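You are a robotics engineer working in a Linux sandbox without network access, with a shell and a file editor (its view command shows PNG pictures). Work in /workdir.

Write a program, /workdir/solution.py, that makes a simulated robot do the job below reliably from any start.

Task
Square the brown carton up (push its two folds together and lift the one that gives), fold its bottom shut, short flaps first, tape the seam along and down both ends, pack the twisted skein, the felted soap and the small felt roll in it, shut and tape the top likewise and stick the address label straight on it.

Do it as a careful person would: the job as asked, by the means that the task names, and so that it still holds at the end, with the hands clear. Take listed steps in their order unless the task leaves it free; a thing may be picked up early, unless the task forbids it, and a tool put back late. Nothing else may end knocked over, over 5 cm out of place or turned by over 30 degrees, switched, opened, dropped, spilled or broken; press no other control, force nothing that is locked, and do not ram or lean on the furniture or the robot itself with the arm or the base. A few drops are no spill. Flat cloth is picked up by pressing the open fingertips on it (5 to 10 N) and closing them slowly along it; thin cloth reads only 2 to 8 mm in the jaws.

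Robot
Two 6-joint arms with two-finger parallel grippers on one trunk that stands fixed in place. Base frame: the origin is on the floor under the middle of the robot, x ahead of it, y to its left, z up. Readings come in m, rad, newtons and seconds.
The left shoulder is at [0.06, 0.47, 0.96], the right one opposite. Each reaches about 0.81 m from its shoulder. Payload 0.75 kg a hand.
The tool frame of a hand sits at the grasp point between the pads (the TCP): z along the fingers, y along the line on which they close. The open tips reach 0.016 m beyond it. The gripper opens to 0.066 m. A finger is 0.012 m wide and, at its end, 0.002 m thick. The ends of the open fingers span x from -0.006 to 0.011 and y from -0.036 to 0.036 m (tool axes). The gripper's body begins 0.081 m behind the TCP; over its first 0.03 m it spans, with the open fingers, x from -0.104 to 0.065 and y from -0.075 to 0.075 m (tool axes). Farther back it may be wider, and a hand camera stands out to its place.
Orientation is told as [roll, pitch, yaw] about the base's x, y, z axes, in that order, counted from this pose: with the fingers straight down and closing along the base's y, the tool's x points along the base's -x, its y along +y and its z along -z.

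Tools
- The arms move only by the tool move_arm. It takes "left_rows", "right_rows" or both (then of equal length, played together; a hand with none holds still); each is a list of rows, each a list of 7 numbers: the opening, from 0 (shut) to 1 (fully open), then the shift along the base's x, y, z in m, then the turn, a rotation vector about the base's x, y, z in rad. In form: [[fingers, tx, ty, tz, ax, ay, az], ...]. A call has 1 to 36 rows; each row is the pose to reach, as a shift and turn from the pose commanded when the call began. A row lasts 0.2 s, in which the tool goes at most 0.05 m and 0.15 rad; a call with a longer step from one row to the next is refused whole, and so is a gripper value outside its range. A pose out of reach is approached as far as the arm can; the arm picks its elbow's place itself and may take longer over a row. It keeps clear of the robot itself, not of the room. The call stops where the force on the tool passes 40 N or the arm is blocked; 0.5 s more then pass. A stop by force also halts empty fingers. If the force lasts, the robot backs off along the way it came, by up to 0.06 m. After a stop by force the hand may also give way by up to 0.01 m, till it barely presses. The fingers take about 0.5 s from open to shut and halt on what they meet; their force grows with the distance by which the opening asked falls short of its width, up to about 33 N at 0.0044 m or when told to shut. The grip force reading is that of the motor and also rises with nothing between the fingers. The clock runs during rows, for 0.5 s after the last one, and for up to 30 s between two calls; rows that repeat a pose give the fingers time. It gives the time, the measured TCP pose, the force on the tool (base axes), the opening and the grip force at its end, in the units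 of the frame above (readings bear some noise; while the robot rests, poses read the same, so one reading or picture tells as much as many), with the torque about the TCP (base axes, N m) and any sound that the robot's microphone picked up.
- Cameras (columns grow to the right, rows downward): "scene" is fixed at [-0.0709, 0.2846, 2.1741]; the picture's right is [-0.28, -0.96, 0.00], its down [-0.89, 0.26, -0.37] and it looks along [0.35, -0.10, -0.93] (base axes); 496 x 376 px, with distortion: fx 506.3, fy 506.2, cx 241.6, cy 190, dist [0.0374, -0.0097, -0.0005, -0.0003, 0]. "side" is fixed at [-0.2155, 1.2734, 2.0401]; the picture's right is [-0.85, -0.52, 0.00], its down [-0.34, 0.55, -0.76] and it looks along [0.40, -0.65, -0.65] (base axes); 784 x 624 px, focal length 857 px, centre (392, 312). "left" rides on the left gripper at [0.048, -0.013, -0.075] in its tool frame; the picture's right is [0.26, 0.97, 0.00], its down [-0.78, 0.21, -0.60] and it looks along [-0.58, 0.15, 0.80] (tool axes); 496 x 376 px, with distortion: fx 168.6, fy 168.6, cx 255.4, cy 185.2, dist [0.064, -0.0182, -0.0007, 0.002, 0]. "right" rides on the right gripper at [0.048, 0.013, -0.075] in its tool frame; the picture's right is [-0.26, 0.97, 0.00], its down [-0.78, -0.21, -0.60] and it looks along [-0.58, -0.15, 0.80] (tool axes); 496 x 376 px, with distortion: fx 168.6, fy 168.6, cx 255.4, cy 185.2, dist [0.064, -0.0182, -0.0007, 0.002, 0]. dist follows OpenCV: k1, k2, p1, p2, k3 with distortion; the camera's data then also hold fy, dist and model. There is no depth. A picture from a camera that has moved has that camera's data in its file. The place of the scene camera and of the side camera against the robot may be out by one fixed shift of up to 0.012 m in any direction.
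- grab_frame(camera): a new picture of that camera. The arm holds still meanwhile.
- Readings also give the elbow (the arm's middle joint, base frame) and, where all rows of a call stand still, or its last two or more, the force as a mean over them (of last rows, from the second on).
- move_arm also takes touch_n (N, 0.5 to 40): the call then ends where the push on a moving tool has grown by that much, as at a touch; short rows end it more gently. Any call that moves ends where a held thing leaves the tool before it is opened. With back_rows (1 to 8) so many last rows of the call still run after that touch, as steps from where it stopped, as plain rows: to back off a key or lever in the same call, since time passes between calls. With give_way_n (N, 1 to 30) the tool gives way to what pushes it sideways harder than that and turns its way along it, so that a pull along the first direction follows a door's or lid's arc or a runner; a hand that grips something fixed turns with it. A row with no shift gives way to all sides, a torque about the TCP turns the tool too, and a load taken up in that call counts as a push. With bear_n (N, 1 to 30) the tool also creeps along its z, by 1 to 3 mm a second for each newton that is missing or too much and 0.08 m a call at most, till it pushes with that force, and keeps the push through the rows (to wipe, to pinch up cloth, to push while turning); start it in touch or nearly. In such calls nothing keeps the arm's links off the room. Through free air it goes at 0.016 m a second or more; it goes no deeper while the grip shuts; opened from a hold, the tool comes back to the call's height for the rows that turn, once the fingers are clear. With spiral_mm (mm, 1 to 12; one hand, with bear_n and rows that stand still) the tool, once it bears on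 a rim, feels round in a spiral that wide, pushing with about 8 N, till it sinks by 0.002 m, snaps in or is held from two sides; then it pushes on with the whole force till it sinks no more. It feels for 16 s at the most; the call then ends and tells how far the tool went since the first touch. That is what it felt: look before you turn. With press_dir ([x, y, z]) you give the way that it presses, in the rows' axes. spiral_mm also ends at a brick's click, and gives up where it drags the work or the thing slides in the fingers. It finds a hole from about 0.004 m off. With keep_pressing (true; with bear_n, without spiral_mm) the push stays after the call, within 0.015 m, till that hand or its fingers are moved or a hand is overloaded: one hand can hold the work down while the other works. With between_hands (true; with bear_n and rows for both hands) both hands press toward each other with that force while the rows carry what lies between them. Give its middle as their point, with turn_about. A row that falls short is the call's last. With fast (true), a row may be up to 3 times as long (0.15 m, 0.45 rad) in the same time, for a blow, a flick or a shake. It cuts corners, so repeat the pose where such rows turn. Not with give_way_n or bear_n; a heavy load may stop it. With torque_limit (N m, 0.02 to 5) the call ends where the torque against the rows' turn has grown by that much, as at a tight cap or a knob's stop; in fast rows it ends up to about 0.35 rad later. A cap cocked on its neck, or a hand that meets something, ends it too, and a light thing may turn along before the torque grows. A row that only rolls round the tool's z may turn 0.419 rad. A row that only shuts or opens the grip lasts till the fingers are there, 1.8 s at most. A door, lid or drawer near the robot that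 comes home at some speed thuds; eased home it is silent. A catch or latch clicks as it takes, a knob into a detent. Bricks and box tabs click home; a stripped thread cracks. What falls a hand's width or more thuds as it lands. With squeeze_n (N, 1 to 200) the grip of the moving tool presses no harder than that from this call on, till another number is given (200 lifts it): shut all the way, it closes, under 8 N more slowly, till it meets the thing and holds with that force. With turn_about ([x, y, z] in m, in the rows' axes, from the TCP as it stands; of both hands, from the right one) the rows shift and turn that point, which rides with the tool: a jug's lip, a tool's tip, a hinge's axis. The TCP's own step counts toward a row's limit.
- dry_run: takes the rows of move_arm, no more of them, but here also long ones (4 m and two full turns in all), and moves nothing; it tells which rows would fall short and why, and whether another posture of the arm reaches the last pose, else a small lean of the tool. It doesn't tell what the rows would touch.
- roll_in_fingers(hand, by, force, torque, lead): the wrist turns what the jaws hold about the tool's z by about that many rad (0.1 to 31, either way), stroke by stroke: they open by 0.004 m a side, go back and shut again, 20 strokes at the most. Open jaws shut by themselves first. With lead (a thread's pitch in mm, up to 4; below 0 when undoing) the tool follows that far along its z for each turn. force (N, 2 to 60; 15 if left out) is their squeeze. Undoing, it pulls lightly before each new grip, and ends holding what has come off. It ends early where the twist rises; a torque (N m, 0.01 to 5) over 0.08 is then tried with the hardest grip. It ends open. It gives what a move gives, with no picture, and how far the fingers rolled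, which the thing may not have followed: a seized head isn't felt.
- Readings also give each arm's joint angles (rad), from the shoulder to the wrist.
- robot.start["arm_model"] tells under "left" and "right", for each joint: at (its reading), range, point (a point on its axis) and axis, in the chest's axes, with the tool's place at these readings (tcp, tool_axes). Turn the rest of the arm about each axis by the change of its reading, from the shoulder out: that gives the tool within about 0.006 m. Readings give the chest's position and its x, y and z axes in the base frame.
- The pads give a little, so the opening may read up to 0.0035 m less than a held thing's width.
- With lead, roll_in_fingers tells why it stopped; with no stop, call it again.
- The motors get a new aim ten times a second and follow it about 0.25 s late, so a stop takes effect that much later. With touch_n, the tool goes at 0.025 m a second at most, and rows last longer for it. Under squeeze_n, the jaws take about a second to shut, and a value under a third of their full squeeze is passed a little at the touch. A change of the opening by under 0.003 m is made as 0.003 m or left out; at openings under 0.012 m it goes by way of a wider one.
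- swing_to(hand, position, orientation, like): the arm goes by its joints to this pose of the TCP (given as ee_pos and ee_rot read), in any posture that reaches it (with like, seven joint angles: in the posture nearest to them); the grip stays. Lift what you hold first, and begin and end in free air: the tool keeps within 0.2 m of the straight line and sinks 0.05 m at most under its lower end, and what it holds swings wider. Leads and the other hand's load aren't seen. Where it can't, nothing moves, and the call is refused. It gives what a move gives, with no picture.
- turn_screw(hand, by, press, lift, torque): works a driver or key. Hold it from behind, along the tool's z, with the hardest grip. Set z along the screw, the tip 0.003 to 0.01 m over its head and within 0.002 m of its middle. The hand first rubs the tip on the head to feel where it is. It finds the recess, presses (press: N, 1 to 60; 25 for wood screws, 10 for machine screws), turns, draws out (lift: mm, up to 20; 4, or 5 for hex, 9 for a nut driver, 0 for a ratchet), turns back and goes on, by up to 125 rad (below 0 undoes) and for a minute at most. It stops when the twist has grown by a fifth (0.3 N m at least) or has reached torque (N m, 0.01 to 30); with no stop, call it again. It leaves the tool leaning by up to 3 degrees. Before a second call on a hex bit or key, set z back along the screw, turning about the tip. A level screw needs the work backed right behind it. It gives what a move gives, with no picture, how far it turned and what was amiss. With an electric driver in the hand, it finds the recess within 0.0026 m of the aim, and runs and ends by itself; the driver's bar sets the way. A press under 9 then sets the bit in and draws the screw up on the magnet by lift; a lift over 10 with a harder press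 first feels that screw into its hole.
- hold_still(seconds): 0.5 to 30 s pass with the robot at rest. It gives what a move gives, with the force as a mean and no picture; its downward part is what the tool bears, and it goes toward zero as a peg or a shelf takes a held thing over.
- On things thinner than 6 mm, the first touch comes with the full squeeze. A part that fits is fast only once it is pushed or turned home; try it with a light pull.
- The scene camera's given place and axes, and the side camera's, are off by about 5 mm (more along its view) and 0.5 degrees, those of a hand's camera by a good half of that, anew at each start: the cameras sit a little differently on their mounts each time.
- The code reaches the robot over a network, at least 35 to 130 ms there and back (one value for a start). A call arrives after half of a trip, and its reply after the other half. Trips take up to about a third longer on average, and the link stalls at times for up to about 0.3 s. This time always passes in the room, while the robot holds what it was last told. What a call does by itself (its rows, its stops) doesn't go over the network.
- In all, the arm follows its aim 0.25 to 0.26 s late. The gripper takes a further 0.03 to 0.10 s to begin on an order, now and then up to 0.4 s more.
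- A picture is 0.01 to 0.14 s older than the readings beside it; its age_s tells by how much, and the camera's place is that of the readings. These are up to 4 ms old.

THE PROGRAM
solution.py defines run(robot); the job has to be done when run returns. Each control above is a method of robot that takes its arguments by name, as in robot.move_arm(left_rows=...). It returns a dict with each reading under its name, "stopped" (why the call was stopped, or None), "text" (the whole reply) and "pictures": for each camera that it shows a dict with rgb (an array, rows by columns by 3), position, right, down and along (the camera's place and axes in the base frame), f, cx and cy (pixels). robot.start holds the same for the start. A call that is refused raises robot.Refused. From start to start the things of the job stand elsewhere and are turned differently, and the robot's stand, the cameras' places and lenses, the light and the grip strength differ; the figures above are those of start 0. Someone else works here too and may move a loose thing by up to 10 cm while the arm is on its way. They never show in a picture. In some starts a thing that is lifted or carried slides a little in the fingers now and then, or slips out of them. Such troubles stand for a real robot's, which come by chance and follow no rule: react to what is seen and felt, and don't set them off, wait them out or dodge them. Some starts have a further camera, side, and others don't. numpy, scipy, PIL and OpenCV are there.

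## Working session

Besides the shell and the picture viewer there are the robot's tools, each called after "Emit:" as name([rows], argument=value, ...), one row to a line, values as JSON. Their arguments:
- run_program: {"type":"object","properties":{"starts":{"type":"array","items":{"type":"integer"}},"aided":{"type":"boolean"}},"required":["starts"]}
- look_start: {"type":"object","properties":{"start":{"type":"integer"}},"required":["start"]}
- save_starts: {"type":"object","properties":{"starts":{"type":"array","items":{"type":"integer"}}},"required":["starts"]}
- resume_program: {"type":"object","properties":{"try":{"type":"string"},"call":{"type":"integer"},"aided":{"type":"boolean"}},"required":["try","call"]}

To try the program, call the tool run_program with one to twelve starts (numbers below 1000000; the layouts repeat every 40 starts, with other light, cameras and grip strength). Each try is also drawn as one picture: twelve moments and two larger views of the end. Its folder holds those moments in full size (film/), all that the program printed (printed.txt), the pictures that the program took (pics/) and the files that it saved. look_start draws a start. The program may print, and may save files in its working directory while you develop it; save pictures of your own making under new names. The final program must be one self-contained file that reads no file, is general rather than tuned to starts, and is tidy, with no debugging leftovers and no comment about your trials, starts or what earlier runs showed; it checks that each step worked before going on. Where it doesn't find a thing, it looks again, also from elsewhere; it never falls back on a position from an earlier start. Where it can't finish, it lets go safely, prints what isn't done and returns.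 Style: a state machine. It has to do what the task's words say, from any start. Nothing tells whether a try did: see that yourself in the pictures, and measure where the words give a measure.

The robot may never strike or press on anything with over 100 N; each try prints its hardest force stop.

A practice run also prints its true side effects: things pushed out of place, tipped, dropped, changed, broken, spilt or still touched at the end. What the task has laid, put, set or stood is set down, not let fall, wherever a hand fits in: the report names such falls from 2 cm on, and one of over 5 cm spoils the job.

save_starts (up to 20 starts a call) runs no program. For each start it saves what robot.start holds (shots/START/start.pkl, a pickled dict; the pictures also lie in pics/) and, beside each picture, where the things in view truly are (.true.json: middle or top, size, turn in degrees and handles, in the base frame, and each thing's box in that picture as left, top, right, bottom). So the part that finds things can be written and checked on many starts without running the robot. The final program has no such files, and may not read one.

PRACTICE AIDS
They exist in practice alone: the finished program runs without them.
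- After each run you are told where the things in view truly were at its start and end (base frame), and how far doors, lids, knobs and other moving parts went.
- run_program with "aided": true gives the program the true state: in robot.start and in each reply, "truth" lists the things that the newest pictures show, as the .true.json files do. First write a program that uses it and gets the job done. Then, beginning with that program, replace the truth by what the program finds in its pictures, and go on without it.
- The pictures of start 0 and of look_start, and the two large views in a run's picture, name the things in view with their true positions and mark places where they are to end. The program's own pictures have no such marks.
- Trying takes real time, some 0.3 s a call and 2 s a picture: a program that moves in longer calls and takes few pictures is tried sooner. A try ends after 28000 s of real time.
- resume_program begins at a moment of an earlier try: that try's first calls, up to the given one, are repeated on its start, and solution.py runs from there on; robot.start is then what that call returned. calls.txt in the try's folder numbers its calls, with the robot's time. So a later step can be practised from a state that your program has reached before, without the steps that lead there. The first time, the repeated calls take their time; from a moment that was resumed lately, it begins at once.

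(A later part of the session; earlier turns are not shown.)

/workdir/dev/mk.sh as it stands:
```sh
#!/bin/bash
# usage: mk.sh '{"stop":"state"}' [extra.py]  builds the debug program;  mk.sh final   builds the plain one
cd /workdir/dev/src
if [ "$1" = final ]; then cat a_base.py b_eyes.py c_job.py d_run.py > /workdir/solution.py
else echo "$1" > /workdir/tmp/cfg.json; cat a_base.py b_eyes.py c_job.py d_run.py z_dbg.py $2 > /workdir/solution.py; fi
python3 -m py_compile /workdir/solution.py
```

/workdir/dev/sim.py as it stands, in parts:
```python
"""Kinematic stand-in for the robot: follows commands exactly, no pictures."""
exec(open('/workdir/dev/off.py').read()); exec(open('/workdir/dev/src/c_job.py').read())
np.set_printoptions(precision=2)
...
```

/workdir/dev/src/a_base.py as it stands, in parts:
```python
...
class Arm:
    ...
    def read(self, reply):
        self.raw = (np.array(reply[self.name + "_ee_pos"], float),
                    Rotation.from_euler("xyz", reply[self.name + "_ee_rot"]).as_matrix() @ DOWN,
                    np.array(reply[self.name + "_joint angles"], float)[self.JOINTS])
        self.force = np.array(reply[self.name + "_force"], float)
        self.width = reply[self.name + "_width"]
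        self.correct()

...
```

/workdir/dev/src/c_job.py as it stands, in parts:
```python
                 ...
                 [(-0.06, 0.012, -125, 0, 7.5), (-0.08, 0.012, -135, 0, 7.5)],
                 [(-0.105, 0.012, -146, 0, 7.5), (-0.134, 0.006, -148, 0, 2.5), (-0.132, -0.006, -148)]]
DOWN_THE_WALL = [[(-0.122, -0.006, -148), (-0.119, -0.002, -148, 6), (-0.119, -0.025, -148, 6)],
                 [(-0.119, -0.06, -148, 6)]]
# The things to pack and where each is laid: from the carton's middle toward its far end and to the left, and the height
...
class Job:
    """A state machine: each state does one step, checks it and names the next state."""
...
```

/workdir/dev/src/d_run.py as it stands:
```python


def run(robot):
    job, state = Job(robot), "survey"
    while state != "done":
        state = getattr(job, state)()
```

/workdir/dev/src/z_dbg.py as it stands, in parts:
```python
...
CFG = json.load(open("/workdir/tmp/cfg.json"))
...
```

View /workdir/tmp/a.png

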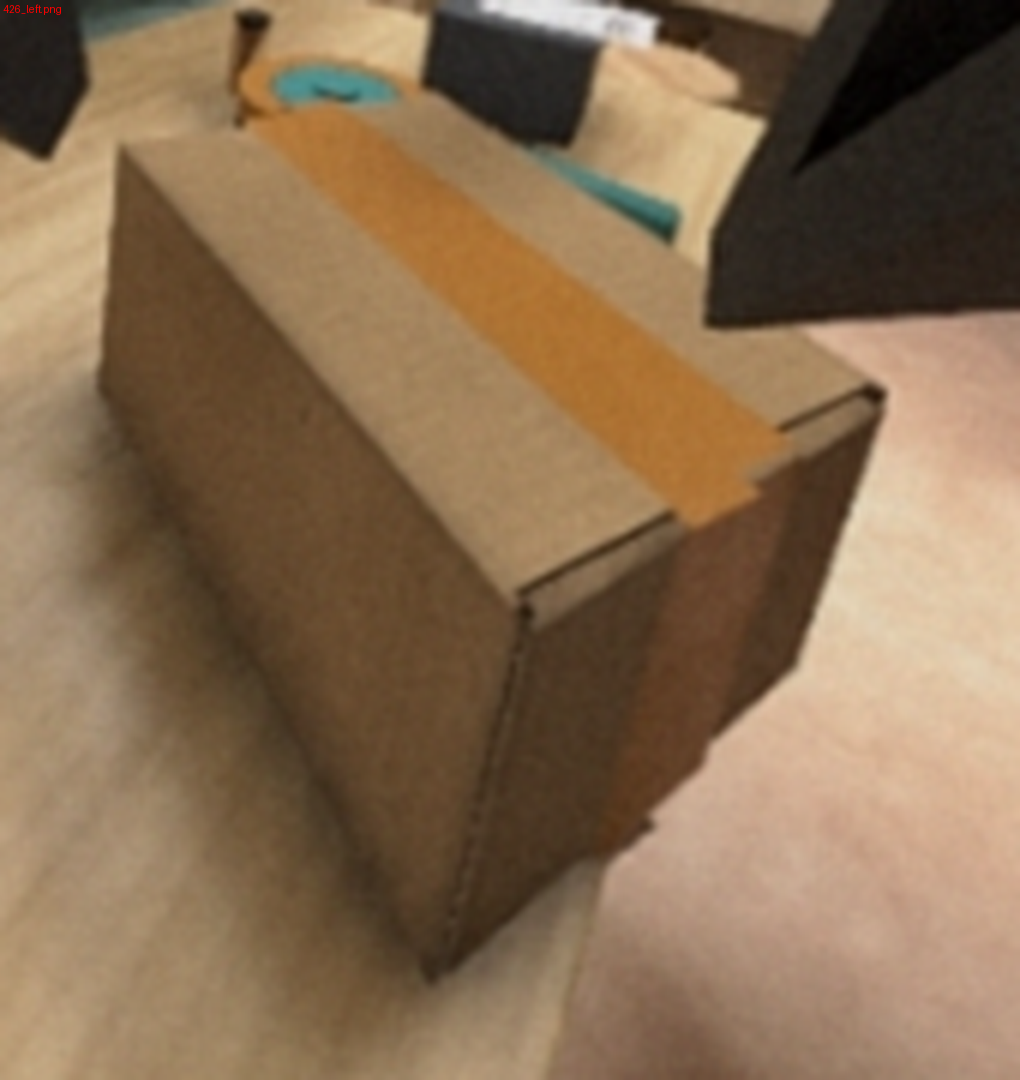

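```bash
cd /workdir; cat > dev/src/x1.py <<'E'

DOWN_THE_WALL = [[(-0.122, -0.006, -148), (-0.119, -0.002, -148, 6)]] + [[(-0.119, z, -148, 6)] for z in np.arange(-0.008, -0.065, -0.006)]
_rt2 = Job.roll_tape
def rt2(self, st):
    if st is DOWN_THE_WALL: CFG["peek"] = ["roll_tape"]
    return _rt2(self, st)
Job.roll_tape = rt2
E
dev/mk.sh '{"fits":1,"max":3,"stop":"put_gun","cams":["side"]}' x1.py
```

```text
(no output)
```

Emit:
resume_program(try="092_start0", call=339, aided=true)

```text
start 0: the program ran to its end; ended at 678 s after 61 calls; force stops 0; side effects: order gun is still touched; picture: runs/093_start0/film.png
truly, at the start (base frame, m): brown carton middle [0.495, 0.122, 0.742], turned -85.0 degrees; twisted skein middle [0.518, 0.536, 0.758], turned 175.0 degrees; brown carton inside top [0.451, 0.119, 0.813], turned -85.0 degrees; felted soap middle [0.387, 0.399, 0.756], turned 102.0 degrees; small felt roll middle [0.474, 0.335, 0.759], turned -74.0 degrees; address label middle [0.499, -0.385, 0.815], turned -81.0 degrees; leaflet middle [0.709, 0.42, 0.887], turned -88.0 degrees; brown carton left bottom flap middle [0.41, 0.15, 0.748], turned to 0.0 degrees (shut 90.0, open 0.0); brown carton left wall middle [0.492, 0.157, 0.748], turned to 2.0 degrees (shut 90.0, open 0.0); brown carton back bottom flap middle [0.421, -0.024, 0.751], turned to 0.0 degrees (shut 90.0, open 0.0); brown carton left top flap middle [0.574, 0.164, 0.748], turned to 0.0 degrees (shut 90.0, open 0.0); brown carton front bottom flap middle [0.409, 0.115, 0.742], turned to 0.0 degrees (shut 90.0, open 0.0); brown carton front top flap middle [0.581, 0.13, 0.742], turned to 0.0 degrees (shut 90.0, open 0.0); brown carton back wall middle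 [0.507, -0.017, 0.751], turned to 178.0 degrees (shut 90.0, open 0.0); teal tape gun middle [0.531, -0.195, 0.769], turned -3.0 degrees; brown carton back top flap middle [0.593, -0.01, 0.751], turned to 0.0 degrees (shut 90.0, open 0.0)
truly, at the end (base frame, m): brown carton middle [0.389, -0.053, 0.792], turned 152.0 degrees; twisted skein middle [0.377, -0.017, 0.766], turned 156.0 degrees; brown carton inside top [0.423, 0.01, 0.748], turned 152.0 degrees; felted soap middle [0.418, 0.049, 0.762], turned 152.0 degrees; small felt roll middle [0.39, 0.019, 0.788], turned -24.0 degrees; address label middle [0.499, -0.385, 0.815], turned -81.0 degrees; teal tape gun middle [0.235, 0.107, 1.055], turned -34.0 degrees; brown carton back top flap middle [0.434, 0.045, 0.843], turned to 90.3 degrees (shut 90.0, open 0.0); brown carton back wall middle [0.451, 0.076, 0.792], turned to 92.8 degrees (shut 90.0, open 0.0); brown carton left top flap middle [0.482, -0.023, 0.836], turned to 94.3 degrees (shut 90.0, open 0.0); brown carton right top flap middle [0.358, 0.046, 0.839], turned to 90.0 degrees (shut 90.0, open 0.0); brown carton front top flap middle [0.406, -0.022, 0.843], turned to 90.3 degrees (shut 90.0, open 0.0); brown carton back bottom flap middle [0.434, 0.045, 0.742], turned to 90.0 degrees (shut 90.0, open 0.0); brown carton left wall middle [0.514, -0.039, 0.792], turned to 87.2 degrees (shut 90.0, open 0.0); brown carton right wall middle [0.326, 0.062, 0.792], turned to 87.2 degrees (shut 90.0, open 0.0); brown carton left bottom flap middle [0.482, -0.023, 0.745], turned to 89.7 degrees (shut 90.0, open 0.0)
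truly, parts that move: brown carton left bottom flap turns from 90 (shut) to 0 (open) degrees: 0 at the start, 0 to 89.9 on the way, 89.7 at the end; brown carton left wall turns from 90 (shut) to 0 (open) degrees: 2 at the start, 2 to 87.3 on the way, 87.2 at the end; brown carton back bottom flap turns from 90 (shut) to 0 (open) degrees: 0 at the start, 0 to 90.2 on the way, 90 at the end; brown carton left top flap turns from 90 (shut) to 0 (open) degrees: 0 at the start, 0 to 172 on the way, 94.3 at the end; brown carton front bottom flap turns from 90 (shut) to 0 (open) degrees: 0 at the start, 0 to 90.2 on the way, 90 at the end; brown carton front top flap turns from 90 (shut) to 0 (open) degrees: 0 at the start, -37.7 to 90.4 on the way, 90.3 at the end; brown carton back wall turns from 90 (shut) to 0 (open) degrees: 178 at the start, 92.7 to 178 on the way, 92.8 at the end; brown carton back top flap turns from 90 (shut) to 0 (open) degrees: 0 at the start, -37 to 90.4 on the way, 90.3 at the end
resumed 092_start0/state339.key tape 0.001
 rips2 rips4 rips7 rips4tape@339 put_gun@388 -> put_gun
```

```bash
cd /workdir; grep -v held runs/093_start0/log.txt | tail -42 | cut -c1-190 | sed 's/.*ROLLER/      ROLLER/'
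```

```text
  choose left [-90.0] [ 0.5  0.8  1.1  0.8  1.3 -0.2] 0.07
 [355 646s travel:495] l [0.46  0.064 0.898] e[1 1 3] r1 F[-9  6  0] w0.0
 [356 647s steady:1470] l [0.449 0.043 0.859] e[ 0 -2  2] r0 F[ 1 -1  2] w0.0
 [357 648s steady:1471] l [0.447 0.048 0.842] e[-3  2 -3] r1 F[-7  7 17] w0.0
 [359 652s roll_tape:1457] r [0.357 0.053 1.032] e[ 5 -3 -2] r2 F[ 1 -1  5] w0.0216
   heard  rip, rip
 [361 656s roll_tape:1457] r [0.263 0.105 1.001] e[ 6 -1 -7] r2 F[ 0 -7  1] w0.0216
   heard  rip, rip, rip
 [363 660s roll_tape:1457] r [0.187 0.146 0.963] e[3 1 0] r2 F[0 2 0] w0.0216
   heard  rip, rip
 [365 661s roll_tape:1457] r [0.19  0.141 0.953] e[ -2   1 -10] r2 F[-2 13 -9] w0.0216
      ROLLER [-125.    1.  -18.] psi -146 err [-11.   1.  -2.] boxerr [-7.  1.] 0
 [366 662s roll_tape:1457] r [0.198 0.137 0.958] e[ 4 -2 -9] r3 F[-5 11 -7] w0.0219
   heard  rip
      ROLLER [-125.    1.  -22.] psi -142 err [-7. -2.  4.] boxerr [-8.  1.] 0
 [368 663s roll_tape:1457] r [0.2   0.135 0.958] e[ 7 -3 -2] r6 F[-2 -7 -4] w0.0224
      ROLLER [-126.   -1.  -24.] psi -141 err [-5.  1.  3.] boxerr [-8.  1.] 0
 [370 664s roll_tape:1457] r [0.199 0.135 0.953] e[ 6 -3 -1] r6 F[-4 -7 -3] w0.0227
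      ROLLER [-126.   -2.  -29.] psi -141 err [-6.  2.  2.] boxerr [-8.  1.] 0
 [372 666s roll_tape:1457] r [0.199 0.135 0.948] e[ 5 -3 -1] r5 F[-4 -7 -2] w0.0227
      ROLLER [-125.   -6.  -33.] psi -142 err [-4.  6.  2.] boxerr [-8.  1.] 0
 [374 667s roll_tape:1457] r [0.197 0.134 0.942] e[ 4 -4 -1] r5 F[-4 -7 -2] w0.0227
      ROLLER [-126.   -9.  -38.] psi -142 err [-3.  6.  1.] boxerr [-8.  1.] 0
 [376 668s roll_tape:1457] r [0.197 0.135 0.934] e[ 4 -3 -2] r5 F[-6  2 -1] w0.0227
   heard  rip
      ROLLER [-125.   -9.  -44.] psi -143 err [-3.  7.  0.] boxerr [-8.  1.] 0
 [378 669s roll_tape:1457] r [0.197 0.137 0.929] e[ 3 -1 -1] r4 F[-6  2  0] w0.0227
      ROLLER [-124.  -10.  -48.] psi -143 err [-4.  9. -0.] boxerr [-8.  1.] 0
 [380 670s roll_tape:1457] r [0.197 0.138 0.925] e[ 3 -1  1] r4 F[-5  4 -1] w0.0227
      ROLLER [-125.   -9.  -52.] psi -143 err [-3.  9.  0.] boxerr [-8.  1.] 0
 [382 671s roll_tape:1457] r [0.197 0.137 0.917] e[ 3 -1 -1] r4 F[-5  4 -2] w0.0227
   heard  snap, rip
      ROLLER [-124.   -7.  -61.] psi -143 err [-5.  8.  1.] boxerr [-8.  1.] 0
 [384 672s roll_tape:1457] r [0.196 0.137 0.914] e[ 3 -1  0] r4 F[-5  3 -1] w0.0227
      ROLLER [-124.   -8.  -63.] psi -143 err [-5.  7. -1.] boxerr [-8.  1.] 0
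 [386 673s roll_tape:1457] r [0.196 0.137 0.905] e[ 3 -1 -1] r4 F[-5  4 -1] w0.023
   heard  rip
      ROLLER [-124.   -8.  -72.] psi -143 err [-4.  8.  0.] boxerr [-8.  1.] 0
 [387 676s tape:1489] r [0.197 0.138 1.074] e[ 1  1 -9] r1 F[-1  2 -8] w0.023
   heard  snap
 [388 678s tape:1492] l [0.487 0.122 0.895] e[ 2  4 -7] r1 F[ 2 -1 -4] w0.0659
== put_gun 388
```

```bash
cd /workdir; python3 - <<'E'
p='dev/src/c_job.py'; s=open(p).read()
s=s.replace("(-0.132, -0.006, -148)]]","(-0.132, -0.003, -148)]]")
s=s.replace("[[(-0.122, -0.006, -148), (-0.119, -0.002, -148, 6), (-0.119, -0.025, -148, 6)],\n                 [(-0.119, -0.06, -148, 6)]]","[[(-0.122, -0.003, -148), (-0.119, -0.002, -148, 6), (-0.119, -0.022, -148, 6)],\n                 [(-0.119, -0.046, -148, 6)]]")
open(p,'w').write(s)
E
dev/mk.sh '{"max":6}'
```

```text
(no output)
```

Emit:
run_program(starts=[1,2,3,4,5,6], aided=true)

```text
start 1: the program ran to its end; ended at 283 s after 165 calls; force stops 1, the hardest at 40 N; side effects: order back bottom is still touched; order gun is still touched; picture: runs/094_start1/film.png
truly, at the start (base frame, m): brown carton middle [0.465, 0.11, 0.742], turned -90.0 degrees; twisted skein middle [0.337, 0.382, 0.758], turned -107.0 degrees; brown carton inside top [0.42, 0.11, 0.813], turned -90.0 degrees; felted soap middle [0.532, 0.296, 0.756], turned -39.0 degrees; small felt roll middle [0.535, 0.441, 0.759], turned 103.0 degrees; address label middle [0.495, -0.41, 0.815], turned -90.0 degrees; brown carton back bottom flap middle [0.379, -0.03, 0.751], turned to 0.0 degrees (shut 90.0, open 0.0); brown carton back wall middle [0.465, -0.03, 0.751], turned to 178.0 degrees (shut 90.0, open 0.0); brown carton front bottom flap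 middle [0.379, 0.11, 0.742], turned to 0.0 degrees (shut 90.0, open 0.0); brown carton left bottom flap middle [0.383, 0.145, 0.748], turned to 0.0 degrees (shut 90.0, open 0.0); brown carton left wall middle [0.465, 0.145, 0.748], turned to 2.0 degrees (shut 90.0, open 0.0); brown carton back top flap middle [0.551, -0.03, 0.751], turned to 0.0 degrees (shut 90.0, open 0.0); brown carton front top flap middle [0.551, 0.11, 0.742], turned to 0.0 degrees (shut 90.0, open 0.0); brown carton left top flap middle [0.547, 0.145, 0.748], turned to 0.0 degrees (shut 90.0, open 0.0); teal tape gun middle [0.489, -0.243, 0.769], turned 6.0 degrees; leaflet middle [0.684, 0.32, 0.887], turned -90.0 degrees
truly, at the end (base frame, m): brown carton middle [0.324, -0.063, 0.861], turned -30.0 degrees; twisted skein middle [0.337, 0.382, 0.758], turned -107.0 degrees; brown carton inside top [0.36, 0.0, 0.906], turned -30.0 degrees; felted soap middle [0.532, 0.296, 0.756], turned -39.0 degrees; small felt roll middle [0.535, 0.441, 0.759], turned 103.0 degrees; address label middle [0.495, -0.41, 0.815], turned -90.0 degrees; brown carton back bottom flap middle [0.38, 0.03, 0.912], turned to 90.3 degrees (shut 90.0, open 0.0); brown carton back wall middle [0.397, 0.061, 0.861], turned to 90.6 degrees (shut 90.0, open 0.0); brown carton right bottom flap middle [0.423, -0.036, 0.906], turned to 93.0 degrees (shut 90.0, open 0.0); teal tape gun middle [0.188, 0.094, 0.947], turned -38.0 degrees; brown carton front bottom flap middle [0.342, -0.032, 0.912], turned to 90.3 degrees (shut 90.0, open 0.0); brown carton left bottom flap middle [0.299, 0.035, 0.908], turned to 90.0 degrees (shut 90.0, open 0.0); brown carton right wall middle [0.454, -0.054, 0.861], turned to 89.4 degrees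 (shut 90.0, open 0.0); brown carton left wall middle [0.268, 0.053, 0.861], turned to 89.4 degrees (shut 90.0, open 0.0); brown carton back top flap middle [0.397, 0.061, 0.775], turned to 0.2 degrees (shut 90.0, open 0.0); brown carton right top flap middle [0.453, -0.054, 0.779], turned to -0.0 degrees (shut 90.0, open 0.0)
truly, parts that move: brown carton back bottom flap turns from 90 (shut) to 0 (open) degrees: 0 at the start, -1.4 to 90.4 on the way, 90.3 at the end; brown carton back wall turns from 90 (shut) to 0 (open) degrees: 178 at the start, 45 to 178 on the way, 90.6 at the end; brown carton front bottom flap turns from 90 (shut) to 0 (open) degrees: 0 at the start, -0.6 to 90.6 on the way, 90.3 at the end; brown carton left bottom flap turns from 90 (shut) to 0 (open) degrees: 0 at the start, -3.2 to 101 on the way, 90 at the end; brown carton left wall turns from 90 (shut) to 0 (open) degrees: 2 at the start, 2 to 135 on the way, 89.4 at the end; brown carton back top flap turns from 90 (shut) to 0 (open) degrees: 0 at the start, -0.3 to 1.7 on the way, 0.2 at the end; brown carton front top flap turns from 90 (shut) to 0 (open) degrees: 0 at the start, 0 to 4.9 on the way, 2.5 at the end; brown carton left top flap turns from 90 (shut) to 0 (open) degrees: 0 at the start, 0 to 0 on the way, 0 at the end
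  STOP 90 in row 4 (right hand): the held thing left the tool; the commanded pose is now the
  choose right [] [ 0.6  0.6  0.4  0.2  1.5 -0.3] 4.15
 rips1 rips3  REACH roll_tape:1457 right short 0.028 to [0.124 0.126 1.036] q [ 1.77  0.98  0.43 -1.12  1.68  0.23]
 rips6  REACH roll_tape:1457 right short 0.018 to [0.132 0.131 1.021] q [ 1.75  1.01  0.43 -1.13  1.66  0.24]
  REACH roll_tape:1457 right short 0.012 to [0.13  0.131 0.998] q [ 1.77  1.07  0.43 -1.19  1.68  0.26]
 rips2  STOP 165 in row 4 (right hand): the force on the tool passed its limit at 40 N (the reading
  REACH tape:1489 right short 0.067 to [0.144 0.132 0.973] q [ 1.71  1.03  0.46 -0.98  1.64  0.32]
    ~~~^^^^^^^^^^^^^^^^^^^^^
  File "solution.py", line 362, in go
    raise Stopped(why)
<run_path>.Stopped: stopped in row 4 (right hand): the force on the tool passed its limit at 40 N (the readings are from after the stop); the commanded pose is now the measured one

survey@0 make_room@31 inspect_lying@37 make_room@41 square@41 inspect_lying@60 stand_up@64 fold_far@75 fold_near@99 fold_right@119 fold_left@122 take_gun@129 tape@136 -> tape

start 2: the program ran to its end; ended at 309 s after 180 calls; force stops 0; side effects: order back bottom is still touched; order front bottom is still touched; order gun is still touched; picture: runs/094_start2/film.png
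truly, at the start (base frame, m): brown carton middle [0.379, 0.138, 0.742], turned -82.0 degrees; twisted skein middle [0.294, 0.369, 0.758], turned -112.0 degrees; brown carton inside top [0.335, 0.132, 0.813], turned -82.0 degrees; felted soap middle [0.41, 0.369, 0.756], turned 144.0 degrees; small felt roll middle [0.496, 0.365, 0.759], turned -94.0 degrees; address label middle [0.541, -0.487, 0.815], turned -92.0 degrees; brown carton back bottom flap middle [0.312, -0.013, 0.751], turned to 0.0 degrees (shut 90.0, open 0.0); brown carton back wall middle [0.398, -0.001, 0.751], turned to 178.0 degrees (shut 90.0, open 0.0); leaflet middle [0.634, 0.27, 0.887], turned -90.0 degrees; brown carton left wall middle [0.374, 0.172, 0.748], turned to 2.0 degrees (shut 90.0, open 0.0); brown carton left top flap middle [0.456, 0.184, 0.748], turned to 0.0 degrees (shut 90.0, open 0.0); brown carton front bottom flap middle [0.293, 0.126, 0.742], turned to 0.0 degrees (shut 90.0, open 0.0); brown carton left bottom flap middle [0.292, 0.161, 0.748], turned to 0.0 degrees (shut 90.0, open 0.0); brown carton back top flap middle [0.483, 0.011, 0.751], turned to 0.0 degrees (shut 90.0, open 0.0); brown carton front top flap middle [0.464, 0.149, 0.742], turned to 0.0 degrees (shut 90.0, open 0.0); teal tape gun middle [0.481, -0.309, 0.769], turned -6.0 degrees
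truly, at the end (base frame, m): brown carton middle [0.331, -0.062, 0.861], turned -29.0 degrees; twisted skein middle [0.294, 0.369, 0.758], turned -112.0 degrees; brown carton inside top [0.366, 0.001, 0.906], turned -29.0 degrees; felted soap middle [0.41, 0.369, 0.756], turned 144.0 degrees; small felt roll middle [0.496, 0.365, 0.759], turned -94.0 degrees; address label middle [0.541, -0.487, 0.815], turned -92.0 degrees; brown carton left bottom flap middle [0.306, 0.033, 0.908], turned to 90.0 degrees (shut 90.0, open 0.0); brown carton left wall middle [0.276, 0.052, 0.861], turned to 87.2 degrees (shut 90.0, open 0.0); teal tape gun middle [0.527, -0.105, 1.199], turned -25.0 degrees; brown carton back bottom flap middle [0.39, 0.029, 0.912], turned to 90.3 degrees (shut 90.0, open 0.0); brown carton front bottom flap middle [0.349, -0.031, 0.912], turned to 90.4 degrees (shut 90.0, open 0.0); brown carton back wall middle [0.407, 0.06, 0.861], turned to 92.8 degrees (shut 90.0, open 0.0); brown carton right bottom flap middle [0.432, -0.034, 0.906], turned to 93.5 degrees (shut 90.0, open 0.0); brown carton left top flap middle [0.276, 0.052, 0.779], turned to -0.0 degrees (shut 90.0, open 0.0); brown carton back top flap middle [0.407, 0.061, 0.775], turned to -0.6 degrees (shut 90.0, open 0.0); brown carton right wall middle [0.463, -0.053, 0.861], turned to 87.2 degrees (shut 90.0, open 0.0)
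truly, parts that move: brown carton back bottom flap turns from 90 (shut) to 0 (open) degrees: 0 at the start, -1.5 to 90.3 on the way, 90.3 at the end; brown carton back wall turns from 90 (shut) to 0 (open) degrees: 178 at the start, 45 to 178 on the way, 92.8 at the end; brown carton left wall turns from 90 (shut) to 0 (open) degrees: 2 at the start, 2 to 135 on the way, 87.2 at the end; brown carton left top flap turns from 90 (shut) to 0 (open) degrees: 0 at the start, 0 to 0 on the way, -0 at the end; brown carton front bottom flap turns from 90 (shut) to 0 (open) degrees: 0 at the start, -1.5 to 90.7 on the way, 90.4 at the end; brown carton left bottom flap turns from 90 (shut) to 0 (open) degrees: 0 at the start, -3.3 to 104.1 on the way, 90 at the end; brown carton back top flap turns from 90 (shut) to 0 (open) degrees: 0 at the start, -1.1 to 2.3 on the way, -0.6 at the end; brown carton front top flap turns from 90 (shut) to 0 (open) degrees: 0 at the start, -2.7 to 10.1 on the way, 2.8 at the end
  STOP 80 in row 4 (right hand): the held thing left the tool; the commanded pose is now the
 rips0 rips0 rips0 rips0  REACH tape:1489 right short 0.008 to [ 0.506 -0.086  1.241] q [ 0.61  0.5   0.43  0.28  1.35 -0.4 ]
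 rips0  REACH tape:1489 right short 0.009 to [ 0.505 -0.087  1.241] q [ 0.61  0.5   0.43  0.28  1.35 -0.4 ]
 rips0  REACH tape:1489 right short 0.010 to [ 0.505 -0.087  1.242] q [ 0.61  0.5   0.43  0.28  1.36 -0.4 ]
survey@0 make_room@31 square@31 inspect_lying@50 stand_up@54 fold_far@65 fold_near@89 fold_right@109 fold_left@112 take_gun@119 tape@126 tape@135 tape@144 tape@153 tape@162 tape@171 tape@180 -> tape

start 3: the program ran to its end; ended at 661 s after 339 calls; force stops 0; side effects: order back top is still touched; order front top is still touched; order gun is still touched; picture: runs/094_start3/film.png
truly, at the start (base frame, m): brown carton middle [0.375, 0.128, 0.742], turned -95.0 degrees; twisted skein middle [0.245, 0.292, 0.758], turned 50.0 degrees; brown carton inside top [0.33, 0.131, 0.813], turned -95.0 degrees; felted soap middle [0.353, 0.356, 0.756], turned 91.0 degrees; small felt roll middle [0.455, 0.315, 0.759], turned 129.0 degrees; address label middle [0.299, -0.443, 0.815], turned -115.0 degrees; brown carton back wall middle [0.364, -0.012, 0.751], turned to 178.0 degrees (shut 90.0, open 0.0); brown carton back bottom flap middle [0.277, -0.005, 0.751], turned to 0.0 degrees (shut 90.0, open 0.0); brown carton back top flap middle [0.45, -0.019, 0.751], turned to 0.0 degrees (shut 90.0, open 0.0); leaflet middle [0.584, 0.32, 0.887], turned -90.0 degrees; brown carton front bottom flap middle [0.289, 0.135, 0.742], turned to 0.0 degrees (shut 90.0, open 0.0); brown carton left wall middle [0.378, 0.163, 0.748], turned to 2.0 degrees (shut 90.0, open 0.0); brown carton front top flap middle [0.461, 0.121, 0.742], turned to 0.0 degrees (shut 90.0, open 0.0); brown carton left bottom flap middle [0.295, 0.169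, 0.748], turned to 0.0 degrees (shut 90.0, open 0.0); brown carton left top flap middle [0.46, 0.156, 0.748], turned to 0.0 degrees (shut 90.0, open 0.0); teal tape gun middle [0.451, -0.232, 0.769], turned 23.0 degrees
truly, at the end (base frame, m): brown carton middle [0.361, -0.048, 0.792], turned 151.0 degrees; twisted skein middle [0.346, -0.012, 0.766], turned 154.0 degrees; brown carton inside top [0.395, 0.015, 0.748], turned 151.0 degrees; felted soap middle [0.388, 0.053, 0.762], turned 151.0 degrees; small felt roll middle [0.361, 0.023, 0.785], turned -26.0 degrees; address label middle [0.299, -0.443, 0.815], turned -115.0 degrees; brown carton right top flap middle [0.331, 0.052, 0.838], turned to 92.5 degrees (shut 90.0, open 0.0); brown carton right wall middle [0.299, 0.068, 0.792], turned to 87.4 degrees (shut 90.0, open 0.0); teal tape gun middle [0.447, -0.235, 0.895], turned 23.0 degrees; brown carton back top flap middle [0.407, 0.05, 0.843], turned to 90.4 degrees (shut 90.0, open 0.0); brown carton front top flap middle [0.378, -0.016, 0.843], turned to 90.6 degrees (shut 90.0, open 0.0); brown carton back wall middle [0.424, 0.081, 0.792], turned to 92.6 degrees (shut 90.0, open 0.0); brown carton back bottom flap middle [0.407, 0.05, 0.742], turned to 90.0 degrees (shut 90.0, open 0.0); brown carton front bottom flap middle [0.378, -0.016, 0.742], turned to 90.0 degrees (shut 90.0, open 0.0); brown carton left top flap middle [0.455, -0.019, 0.831], turned to 102.4 degrees (shut 90.0, open 0.0); brown carton left bottom flap middle [0.455, -0.019, 0.745], turned to 89.7 degrees (shut 90.0, open 0.0)
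truly, parts that move: brown carton back wall turns from 90 (shut) to 0 (open) degrees: 178 at the start, 45 to 178 on the way, 92.6 at the end; brown carton back bottom flap turns from 90 (shut) to 0 (open) degrees: 0 at the start, -1.5 to 90.4 on the way, 90 at the end; brown carton back top flap turns from 90 (shut) to 0 (open) degrees: 0 at the start, -77.2 to 90.4 on the way, 90.4 at the end; brown carton front bottom flap turns from 90 (shut) to 0 (open) degrees: 0 at the start, -1.3 to 90.7 on the way, 90 at the end; brown carton left wall turns from 90 (shut) to 0 (open) degrees: 2 at the start, 2 to 135 on the way, 87.5 at the end; brown carton front top flap turns from 90 (shut) to 0 (open) degrees: 0 at the start, -76.8 to 90.7 on the way, 90.6 at the end; brown carton left bottom flap turns from 90 (shut) to 0 (open) degrees: 0 at the start, -3.1 to 103.1 on the way, 89.7 at the end; brown carton left top flap turns from 90 (shut) to 0 (open) degrees: 0 at the start, 0 to 172 on the way, 102.4 at the end
  STOP 80 in row 4 (right hand): the held thing left the tool; the commanded pose is now the
 rips1 rips3 rips6 rips2           ~~~~~~~~~~~~^^
Refused: it found no way there; nothing moved

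survey@0 make_room@31 square@31 inspect_lying@50 stand_up@54 fold_far@65 fold_near@89 fold_right@109 fold_left@112 take_gun@119 tape@126 put_gun@158 tip_over@167 set_upright@180 spread@193 pack@202 pack@220 pack@239 pack@259 gather@261 fold_far@270 fold_near@296 fold_right@316 fold_left@321 take_gun@328 tape@336 -> tape

start 4: the program ran to its end; ended at 272 s after 159 calls; force stops 0; side effects: none; picture: runs/094_start4/film.png
truly, at the start (base frame, m): brown carton middle [0.415, 0.21, 0.742], turned -90.0 degrees; twisted skein middle [0.376, 0.577, 0.758], turned -174.0 degrees; brown carton inside top [0.37, 0.21, 0.813], turned -90.0 degrees; felted soap middle [0.362, 0.468, 0.756], turned -18.0 degrees; small felt roll middle [0.534, 0.409, 0.759], turned 97.0 degrees; address label middle [0.445, -0.31, 0.815], turned -90.0 degrees; brown carton back bottom flap middle [0.329, 0.07, 0.751], turned to 0.0 degrees (shut 90.0, open 0.0); brown carton right bottom flap middle [0.333, 0.035, 0.744], turned to -0.0 degrees (shut 90.0, open 0.0); brown carton back wall middle [0.415, 0.07, 0.751], turned to 178.0 degrees (shut 90.0, open 0.0); brown carton right wall middle [0.415, 0.035, 0.744], turned to 2.0 degrees (shut 90.0, open 0.0); brown carton front bottom flap middle [0.329, 0.21, 0.742], turned to 0.0 degrees (shut 90.0, open 0.0); brown carton left bottom flap middle [0.333, 0.245, 0.748], turned to 0.0 degrees (shut 90.0, open 0.0); brown carton back top flap middle [0.501, 0.07, 0.751], turned to 0.0 degrees (shut 90.0, open 0.0); brown carton right top flap middle [0.497, 0.035, 0.744], turned to -0.0 degrees (shut 90.0, open 0.0); brown carton left wall middle [0.415, 0.245, 0.748], turned to 2.0 degrees (shut 90.0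, open 0.0); leaflet middle [0.634, 0.42, 0.887], turned -90.0 degrees
truly, at the end (base frame, m): brown carton middle [0.417, 0.0, 0.861], turned -40.0 degrees; twisted skein middle [0.376, 0.577, 0.758], turned -174.0 degrees; brown carton inside top [0.464, 0.055, 0.906], turned -40.0 degrees; felted soap middle [0.362, 0.468, 0.756], turned -18.0 degrees; small felt roll middle [0.534, 0.409, 0.759], turned 97.0 degrees; address label middle [0.445, -0.31, 0.815], turned -90.0 degrees; brown carton left bottom flap middle [0.385, 0.121, 0.944], turned to 1.4 degrees (shut 90.0, open 0.0); brown carton left wall middle [0.385, 0.122, 0.861], turned to 87.2 degrees (shut 90.0, open 0.0); brown carton front bottom flap middle [0.418, 0.0, 0.948], turned to 1.2 degrees (shut 90.0, open 0.0); brown carton left top flap middle [0.385, 0.122, 0.779], turned to -0.0 degrees (shut 90.0, open 0.0); brown carton back bottom flap middle [0.516, 0.106, 0.948], turned to -1.3 degrees (shut 90.0, open 0.0); brown carton back wall middle [0.515, 0.105, 0.861], turned to 92.8 degrees (shut 90.0, open 0.0); brown carton front top flap middle [0.417, 0.0, 0.775], turned to 0.0 degrees (shut 90.0, open 0.0); brown carton right bottom flap middle [0.522, 0.008, 0.906], turned to 94.2 degrees (shut 90.0, open 0.0); brown carton back top flap middle [0.515, 0.105, 0.775], turned to 1.4 degrees (shut 90.0, open 0.0); brown carton right wall middle [0.548, -0.016, 0.861], turned to 87.2 degrees (shut 90.0, open 0.0)
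truly, parts that move: brown carton back bottom flap turns from 90 (shut) to 0 (open) degrees: 0 at the start, -1.5 to 0 on the way, -1.3 at the end; brown carton right bottom flap turns from 90 (shut) to 0 (open) degrees: -0 at the start, -0 to 172 on the way, 94.2 at the end; brown carton back wall turns from 90 (shut) to 0 (open) degrees: 178 at the start, 45 to 178 on the way, 92.8 at the end; brown carton right wall turns from 90 (shut) to 0 (open) degrees: 2 at the start, 2 to 135 on the way, 87.2 at the end; brown carton front bottom flap turns from 90 (shut) to 0 (open) degrees: 0 at the start, -2.1 to 1.2 on the way, 1.2 at the end; brown carton left bottom flap turns from 90 (shut) to 0 (open) degrees: 0 at the start, -3.3 to 1.5 on the way, 1.4 at the end; brown carton back top flap turns from 90 (shut) to 0 (open) degrees: 0 at the start, -0.9 to 5.2 on the way, 1.4 at the end; brown carton right top flap turns from 90 (shut) to 0 (open) degrees: -0 at the start, -0 to -0 on the way, 0 at the end
  STOP 112 in row 4 (right hand): the held thing left the tool; the commanded pose is now the
  REACH let_go:1265 right short 0.010 to [ 0.351 -0.011  1.017] q [ 0.94  0.82  0.43  0.18  1.91 -1.67]
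  fit 151 bottom up 0.438 0.078 -45 sh-3 q0.32 -35,18,-0@90/94 -23,21,-0@82/-1 -22,32,-0@90/1 -33,30,-0@96/1 1s
  fit 155 bottom up 0.470 0.054 -40 sh-5 q0.52 4,1,-0@92/94 7,-0,-0@61/-1 3,1,-0@91/1 2,4,-0@86/1 1s
  fit 159 bottom up 0.470 0.054 -40 sh-3 q0.58 3,1,-0@94/94 5,1,-0@70/-1 3,1,-0@88/1 3,2,-0@63/1 1s
    ~~~~~~~~~~^^^^^^^^^^^^^^^^^^^^^^^^^
  File "solution.py", line 1062, in watch
    raise Trouble("the carton does not show as it should")
<run_path>.Trouble: the carton does not show as it should

survey@0 make_room@31 inspect_lying@37 make_room@41 square@41 inspect_lying@60 stand_up@64 fold_far@75 fold_far@97 fold_near@121 fold_right@141 fold_left@144 -> fold_left

start 5: the program ran to its end; ended at 239 s after 134 calls; force stops 1, the hardest at 42 N; side effects: order back bottom is still touched; order front bottom is still touched; order right bottom is still touched; picture: runs/094_start5/film.png
truly, at the start (base frame, m): brown carton middle [0.422, 0.247, 0.742], turned -72.0 degrees; twisted skein middle [0.352, 0.605, 0.758], turned 81.0 degrees; brown carton inside top [0.379, 0.233, 0.813], turned -72.0 degrees; felted soap middle [0.432, 0.432, 0.756], turned -76.0 degrees; small felt roll middle [0.483, 0.611, 0.759], turned 141.0 degrees; address label middle [0.499, -0.306, 0.815], turned -103.0 degrees; brown carton back bottom flap middle [0.383, 0.087, 0.751], turned to 0.0 degrees (shut 90.0, open 0.0); brown carton front bottom flap middle [0.34, 0.221, 0.742], turned to 0.0 degrees (shut 90.0, open 0.0); brown carton back wall middle [0.465, 0.114, 0.751], turned to 178.0 degrees (shut 90.0, open 0.0); brown carton left bottom flap middle [0.333, 0.255, 0.748], turned to 0.0 degrees (shut 90.0, open 0.0); brown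 carton left wall middle [0.411, 0.281, 0.748], turned to 2.0 degrees (shut 90.0, open 0.0); brown carton back top flap middle [0.547, 0.141, 0.751], turned to 0.0 degrees (shut 90.0, open 0.0); teal tape gun middle [0.539, -0.127, 0.769], turned 11.0 degrees; brown carton front top flap middle [0.504, 0.274, 0.742], turned to 0.0 degrees (shut 90.0, open 0.0); brown carton left top flap middle [0.489, 0.306, 0.748], turned to 0.0 degrees (shut 90.0, open 0.0); leaflet middle [0.638, 0.352, 0.887], turned -85.0 degrees
truly, at the end (base frame, m): brown carton middle [0.337, -0.045, 0.861], turned -27.0 degrees; twisted skein middle [0.352, 0.605, 0.758], turned 81.0 degrees; brown carton inside top [0.37, 0.019, 0.905], turned -27.0 degrees; felted soap middle [0.432, 0.432, 0.756], turned -76.0 degrees; small felt roll middle [0.483, 0.611, 0.759], turned 141.0 degrees; address label middle [0.499, -0.306, 0.815], turned -103.0 degrees; brown carton left bottom flap middle [0.308, 0.049, 0.908], turned to 89.7 degrees (shut 90.0, open 0.0); brown carton left wall middle [0.277, 0.066, 0.861], turned to 87.4 degrees (shut 90.0, open 0.0); brown carton back bottom flap middle [0.392, 0.048, 0.912], turned to 88.7 degrees (shut 90.0, open 0.0); brown carton front bottom flap middle [0.353, -0.013, 0.912], turned to 89.9 degrees (shut 90.0, open 0.0); teal tape gun middle [0.539, -0.127, 0.769], turned 11.0 degrees; brown carton right wall middle [0.467, -0.031, 0.861], turned to 87.4 degrees (shut 90.0, open 0.0); brown carton back wall middle [0.408, 0.08, 0.86], turned to 92.6 degrees (shut 90.0, open 0.0); brown carton right top flap middle [0.467, -0.032, 0.778], turned to -0.0 degrees (shut 90.0, open 0.0); brown carton right bottom flap middle [0.437, -0.014,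 0.9], turned to 101.8 degrees (shut 90.0, open 0.0); brown carton left top flap middle [0.277, 0.066, 0.778], turned to -0.0 degrees (shut 90.0, open 0.0)
truly, parts that move: brown carton back bottom flap turns from 90 (shut) to 0 (open) degrees: 0 at the start, -1.3 to 90.3 on the way, 88.7 at the end; brown carton front bottom flap turns from 90 (shut) to 0 (open) degrees: 0 at the start, -0.6 to 90.7 on the way, 89.9 at the end; brown carton back wall turns from 90 (shut) to 0 (open) degrees: 178 at the start, 45 to 178 on the way, 92.6 at the end; brown carton left bottom flap turns from 90 (shut) to 0 (open) degrees: 0 at the start, -3.5 to 102.7 on the way, 89.7 at the end; brown carton left wall turns from 90 (shut) to 0 (open) degrees: 2 at the start, 2 to 135 on the way, 87.4 at the end; brown carton back top flap turns from 90 (shut) to 0 (open) degrees: 0 at the start, -0.8 to 1.6 on the way, -0.8 at the end; brown carton front top flap turns from 90 (shut) to 0 (open) degrees: 0 at the start, -2.2 to 4.1 on the way, 4.1 at the end; brown carton left top flap turns from 90 (shut) to 0 (open) degrees: 0 at the start, 0 to 0 on the way, -0 at the end
  choose right [0.17, 53.183, 12.0] [ 0.9  1.2  0.4 -0.   1.3  0. ] 8.15
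  STOP 90 in row 4 (right hand): the held thing left the tool; the commanded pose is now the
  STOP 134 in row 3 (right hand): the force on the tool passed its limit at 42 N (the reading
    ~~~^^^^^^^^^^^^^^^^^^^^^
  File "solution.py", line 362, in go
    raise Stopped(why)
<run_path>.Stopped: stopped in row 3 (right hand): the force on the tool passed its limit at 42 N (the readings are from after the stop); the commanded pose is now the measured one

survey@0 make_room@31 inspect_lying@37 make_room@41 square@41 inspect_lying@60 stand_up@64 fold_far@75 fold_near@99 fold_right@119 fold_left@122 take_gun@129 -> take_gun

start 6: the program ran to its end; ended at 285 s after 164 calls; force stops 1, the hardest at 40 N; side effects: order back bottom is still touched; order gun is still touched; picture: runs/094_start6/film.png
truly, at the start (base frame, m): brown carton middle [0.515, 0.11, 0.742], turned -90.0 degrees; twisted skein middle [0.471, 0.307, 0.758], turned 158.0 degrees; brown carton inside top [0.47, 0.11, 0.813], turned -90.0 degrees; felted soap middle [0.503, 0.471, 0.756], turned 102.0 degrees; small felt roll middle [0.379, 0.472, 0.759], turned -114.0 degrees; address label middle [0.545, -0.41, 0.815], turned -90.0 degrees; brown carton back bottom flap middle [0.429, -0.03, 0.751], turned to 0.0 degrees (shut 90.0, open 0.0); brown carton right bottom flap middle [0.433, -0.065, 0.744], turned to -0.0 degrees (shut 90.0, open 0.0); brown carton left bottom flap middle [0.433, 0.145, 0.748], turned to 0.0 degrees (shut 90.0, open 0.0); brown carton front bottom flap middle [0.429, 0.11, 0.742], turned to 0.0 degrees (shut 90.0, open 0.0); brown carton left wall middle [0.515, 0.145, 0.748], turned to 2.0 degrees (shut 90.0, open 0.0);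 brown carton back wall middle [0.515, -0.03, 0.751], turned to 178.0 degrees (shut 90.0, open 0.0); leaflet middle [0.734, 0.32, 0.887], turned -90.0 degrees; brown carton right wall middle [0.515, -0.065, 0.744], turned to 2.0 degrees (shut 90.0, open 0.0); brown carton left top flap middle [0.597, 0.145, 0.748], turned to 0.0 degrees (shut 90.0, open 0.0); brown carton front top flap middle [0.601, 0.11, 0.742], turned to 0.0 degrees (shut 90.0, open 0.0)
truly, at the end (base frame, m): brown carton middle [0.385, -0.064, 0.861], turned -29.0 degrees; twisted skein middle [0.471, 0.307, 0.758], turned 158.0 degrees; brown carton inside top [0.42, -0.001, 0.906], turned -29.0 degrees; felted soap middle [0.503, 0.471, 0.756], turned 102.0 degrees; small felt roll middle [0.379, 0.472, 0.759], turned -114.0 degrees; address label middle [0.545, -0.41, 0.815], turned -90.0 degrees; brown carton left bottom flap middle [0.36, 0.031, 0.909], turned to 88.7 degrees (shut 90.0, open 0.0); brown carton back bottom flap middle [0.445, 0.03, 0.927], turned to 64.9 degrees (shut 90.0, open 0.0); teal tape gun middle [0.587, -0.099, 0.956], turned -120.0 degrees; brown carton left wall middle [0.33, 0.05, 0.861], turned to 87.2 degrees (shut 90.0, open 0.0); brown carton front bottom flap middle [0.398, -0.039, 0.934], turned to 51.6 degrees (shut 90.0, open 0.0); brown carton back wall middle [0.461, 0.058, 0.861], turned to 92.8 degrees (shut 90.0, open 0.0); brown carton right bottom flap middle [0.485, -0.036, 0.907], turned to 92.0 degrees (shut 90.0, open 0.0); brown carton right wall middle [0.516, -0.055, 0.861], turned to 87.2 degrees (shut 90.0, open 0.0); brown carton left top flap middle [0.33, 0.05, 0.779], turned to -0.0 degrees (shut 90.0, open 0.0); brown carton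 back top flap middle [0.462, 0.06, 0.775], turned to -2.7 degrees (shut 90.0, open 0.0)
truly, parts that move: brown carton back bottom flap turns from 90 (shut) to 0 (open) degrees: 0 at the start, -1.4 to 67.2 on the way, 64.9 at the end; brown carton right bottom flap turns from 90 (shut) to 0 (open) degrees: -0 at the start, -0 to 172 on the way, 92 at the end; brown carton left bottom flap turns from 90 (shut) to 0 (open) degrees: 0 at the start, -3.9 to 102.6 on the way, 88.7 at the end; brown carton front bottom flap turns from 90 (shut) to 0 (open) degrees: 0 at the start, -5.8 to 90.6 on the way, 51.6 at the end; brown carton left wall turns from 90 (shut) to 0 (open) degrees: 2 at the start, 2 to 135 on the way, 87.2 at the end; brown carton back wall turns from 90 (shut) to 0 (open) degrees: 178 at the start, 45 to 178 on the way, 92.8 at the end; brown carton right wall turns from 90 (shut) to 0 (open) degrees: 2 at the start, 2 to 135 on the way, 87.2 at the end; brown carton left top flap turns from 90 (shut) to 0 (open) degrees: 0 at the start, 0 to 0 on the way, -0 at the end
  STOP 112 in row 4 (right hand): the held thing left the tool; the commanded pose is now the
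  choose right [] [ 0.5  0.7  0.4  0.3  1.5 -0.4] 6.73
  REACH roll_tape:1457 right short 0.050 to [ 0.572 -0.093  1.053] q [ 0.55  0.71  0.6   0.25  1.3  -0.5 ]
  STOP 164 in row 4 (right hand): the force on the tool passed its limit at 40 N (the reading
    ~~~^^^^^^^^^^^^^^^^^^^^^
  File "solution.py", line 362, in go
    raise Stopped(why)
<run_path>.Stopped: stopped in row 4 (right hand): the force on the tool passed its limit at 40 N (the readings are from after the stop); the commanded pose is now the measured one

survey@0 make_room@31 inspect_lying@37 make_room@41 square@41 inspect_lying@60 stand_up@64 fold_far@75 fold_far@99 fold_near@121 fold_right@141 fold_left@144 take_gun@151 tape@158 -> tape
```

```bash
cd /workdir; for s in 1 2 6; do echo "--- $s"; awk '/== take_gun/{c++} c==1' runs/094_start$s/log.txt | cut -c1-150 | head -22; done
```

```text
--- 1
== take_gun 129
  choose right [35.0] [ 0.6  0.1  2.1 -0.7  0.5 -2. ] 0.16
 [130 227s travel:495] r [ 0.442 -0.26   0.886] e[0 0 0] r0 F[0 1 4] w0.0656
  spot gun [ 0.485 -0.238  6.136] 0.88 err [-4.  5.] 0
 [133 229s take_gun:1417] r [ 0.445 -0.259  0.797] e[-1  1  1] r1 F[2 0 2] w0.0656
 [134 230s take_gun:1418] r [ 0.446 -0.26   0.755] e[0 0 0] r0 F[-3 -4  4] w0.0656
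 [135 232s jaws:379] r [ 0.446 -0.26   0.755] e[ 0  0 -1] r0 F[-2 -1  0] w0.0218
 [136 235s take_gun:1424] r [ 0.446 -0.26   0.88 ] e[ 0  0 -5] r1 F[ -1   0 -10] w0.0218
== tape 136
  held 55 roller [0.113 0.033 0.157] q0.82
  choose right [] [ 0.6  0.6  0.4  0.2  1.5 -0.3] 4.15
 [138 241s travel:495] r [ 0.517 -0.085  1.141] e[ 0  0 -1] r0 F[-10  -6 -11] w0.0218
  held 55 roller [0.113 0.033 0.157] q0.81
 [140 245s roll_tape:1457] r [ 0.518 -0.079  1.036] e[ 3  0 -6] r1 F[13  9  0] w0.0218
  REACH roll_tape:1457 right short 0.005 to [ 0.51  -0.087  1.054] q [ 0.64  0.44  1.09  0.22  1.04 -0.46]
  held 55 roller [0.113 0.033 0.157] q0.81
 [142 247s roll_tape:1457] r [ 0.48  -0.053  1.031] e[-6  8 -5] r3 F[14  6 -1] w0.0219
  held 55 roller [0.113 0.029 0.158] q0.79
 [144 250s roll_tape:1457] r [ 0.461 -0.043  1.081] e[-6  7 -7] r4 F[ 5 -1 -9] w0.0219
   heard  rip
  held 55 roller [0.114 0.026 0.158] q0.82
 [146 253s roll_tape:1457] r [ 0.404 -0.011  1.105] e[ 1  1 -1] r0 F[6 9 1] w0.0218
--- 2
== take_gun 119
  choose right [35.0] [ 0.6  0.   2.2 -0.8  0.5 -1.8] 0.14
 [120 213s travel:495] r [ 0.436 -0.313  0.886] e[0 2 0] r0 F[0 1 3] w0.066
  spot gun [ 0.48  -0.302 -6.172] 0.55 err [-1.  7.] -0
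 [123 215s take_gun:1417] r [ 0.437 -0.315  0.796] e[0 0 0] r0 F[0 1 2] w0.066
 [124 216s take_gun:1418] r [ 0.438 -0.315  0.756] e[0 0 0] r0 F[-4 -2  3] w0.066
 [125 218s jaws:379] r [ 0.439 -0.315  0.756] e[1 0 0] r0 F[-2 -1  2] w0.0217
 [126 220s take_gun:1424] r [ 0.437 -0.315  0.882] e[-1  0 -4] r1 F[  1   0 -10] w0.0217
== tape 126
  held 39 roller [0.146 0.034 0.12 ] q0.78
  choose right [] [ 0.6  0.4  1.   0.4  1.  -0.6] 0.29
 [128 226s travel:495] r [ 0.533 -0.081  1.146] e[-1  1  2] r0 F[-11  -5 -10] w0.0217
  held 38 roller [0.148 0.036 0.117] q0.78
 [130 230s roll_tape:1457] r [ 0.53  -0.08   1.037] e[ 2  0 -3] r1 F[ 4  2 -2] w0.0217
  held 39 roller [0.147 0.035 0.12 ] q0.77
 [132 232s roll_tape:1457] r [ 0.491 -0.053  1.03 ] e[-7  9 -6] r3 F[10  3 -4] w0.0217
  held 38 roller [0.149 0.033 0.118] q0.78
 [134 235s roll_tape:1457] r [ 0.471 -0.041  1.078] e[-8  9 -9] r4 F[ 6  0 -8] w0.0217
 [135 238s tape:1489] r [ 0.517 -0.076  1.226] e[ 2 -4 -1] r1 F[-10  -8 -13] w0.0217
== tape 135
  held 38 roller [0.149 0.033 0.118] q0.77
  choose right [] [ 0.6  0.4  1.   0.5  1.  -0.6] 0.25
--- 6
== take_gun 151
  choose right [35.0] [ 0.6  0.2  2.  -0.6  0.5 -2.2] 0.15
 [152 266s travel:495] r [ 0.49  -0.262  0.885] e[-1 -1 -1] r0 F[0 0 2] w0.0655
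  spot gun [ 0.531 -0.241  5.631] 0.79 err [-8.  2.] -0
 [155 267s take_gun:1417] r [ 0.492 -0.263  0.794] e[ 0 -1 -1] r1 F[0 0 3] w0.0655
 [156 269s take_gun:1418] r [ 0.492 -0.261  0.756] e[0 1 0] r0 F[-3 -2  2] w0.0655
 [157 270s jaws:379] r [ 0.493 -0.261  0.756] e[1 1 0] r1 F[-3 -1  2] w0.0217
 [158 273s take_gun:1424] r [ 0.492 -0.263  0.88 ] e[ 1  0 -6] r1 F[ 1  2 -9] w0.0217
== tape 158
  held 56 roller [0.107 0.033 0.161] q0.84
  choose right [] [ 0.5  0.7  0.4  0.3  1.5 -0.4] 6.73
 [160 278s travel:495] r [ 0.547 -0.109  1.12 ] e[-1  0  3] r1 F[-9 -6 -8] w0.0217
  held 56 roller [0.106 0.032 0.161] q0.82
 [162 283s roll_tape:1457] r [ 0.581 -0.085  1.008] e[  5   1 -31] r3 F[31 19  1] w0.0217
  REACH roll_tape:1457 right short 0.050 to [ 0.572 -0.093  1.053] q [ 0.55  0.71  0.6   0.25  1.3  -0.5 ]
  held 57 roller [0.106 0.032 0.161] q0.82
  STOP 164 in row 4 (right hand): the force on the tool passed its limit at 40 N (the reading
 [164 285s roll_tape:1457] r [ 0.574 -0.077  0.995] e[0 0 0] r0 F[-12  -8  -7] w0.0217
  ^ raised in roll_tape:1457
    ~~~^^^^^^^^^^^^^^^^^^^^^
  File "solution.py", line 362, in go
    raise Stopped(why)
```

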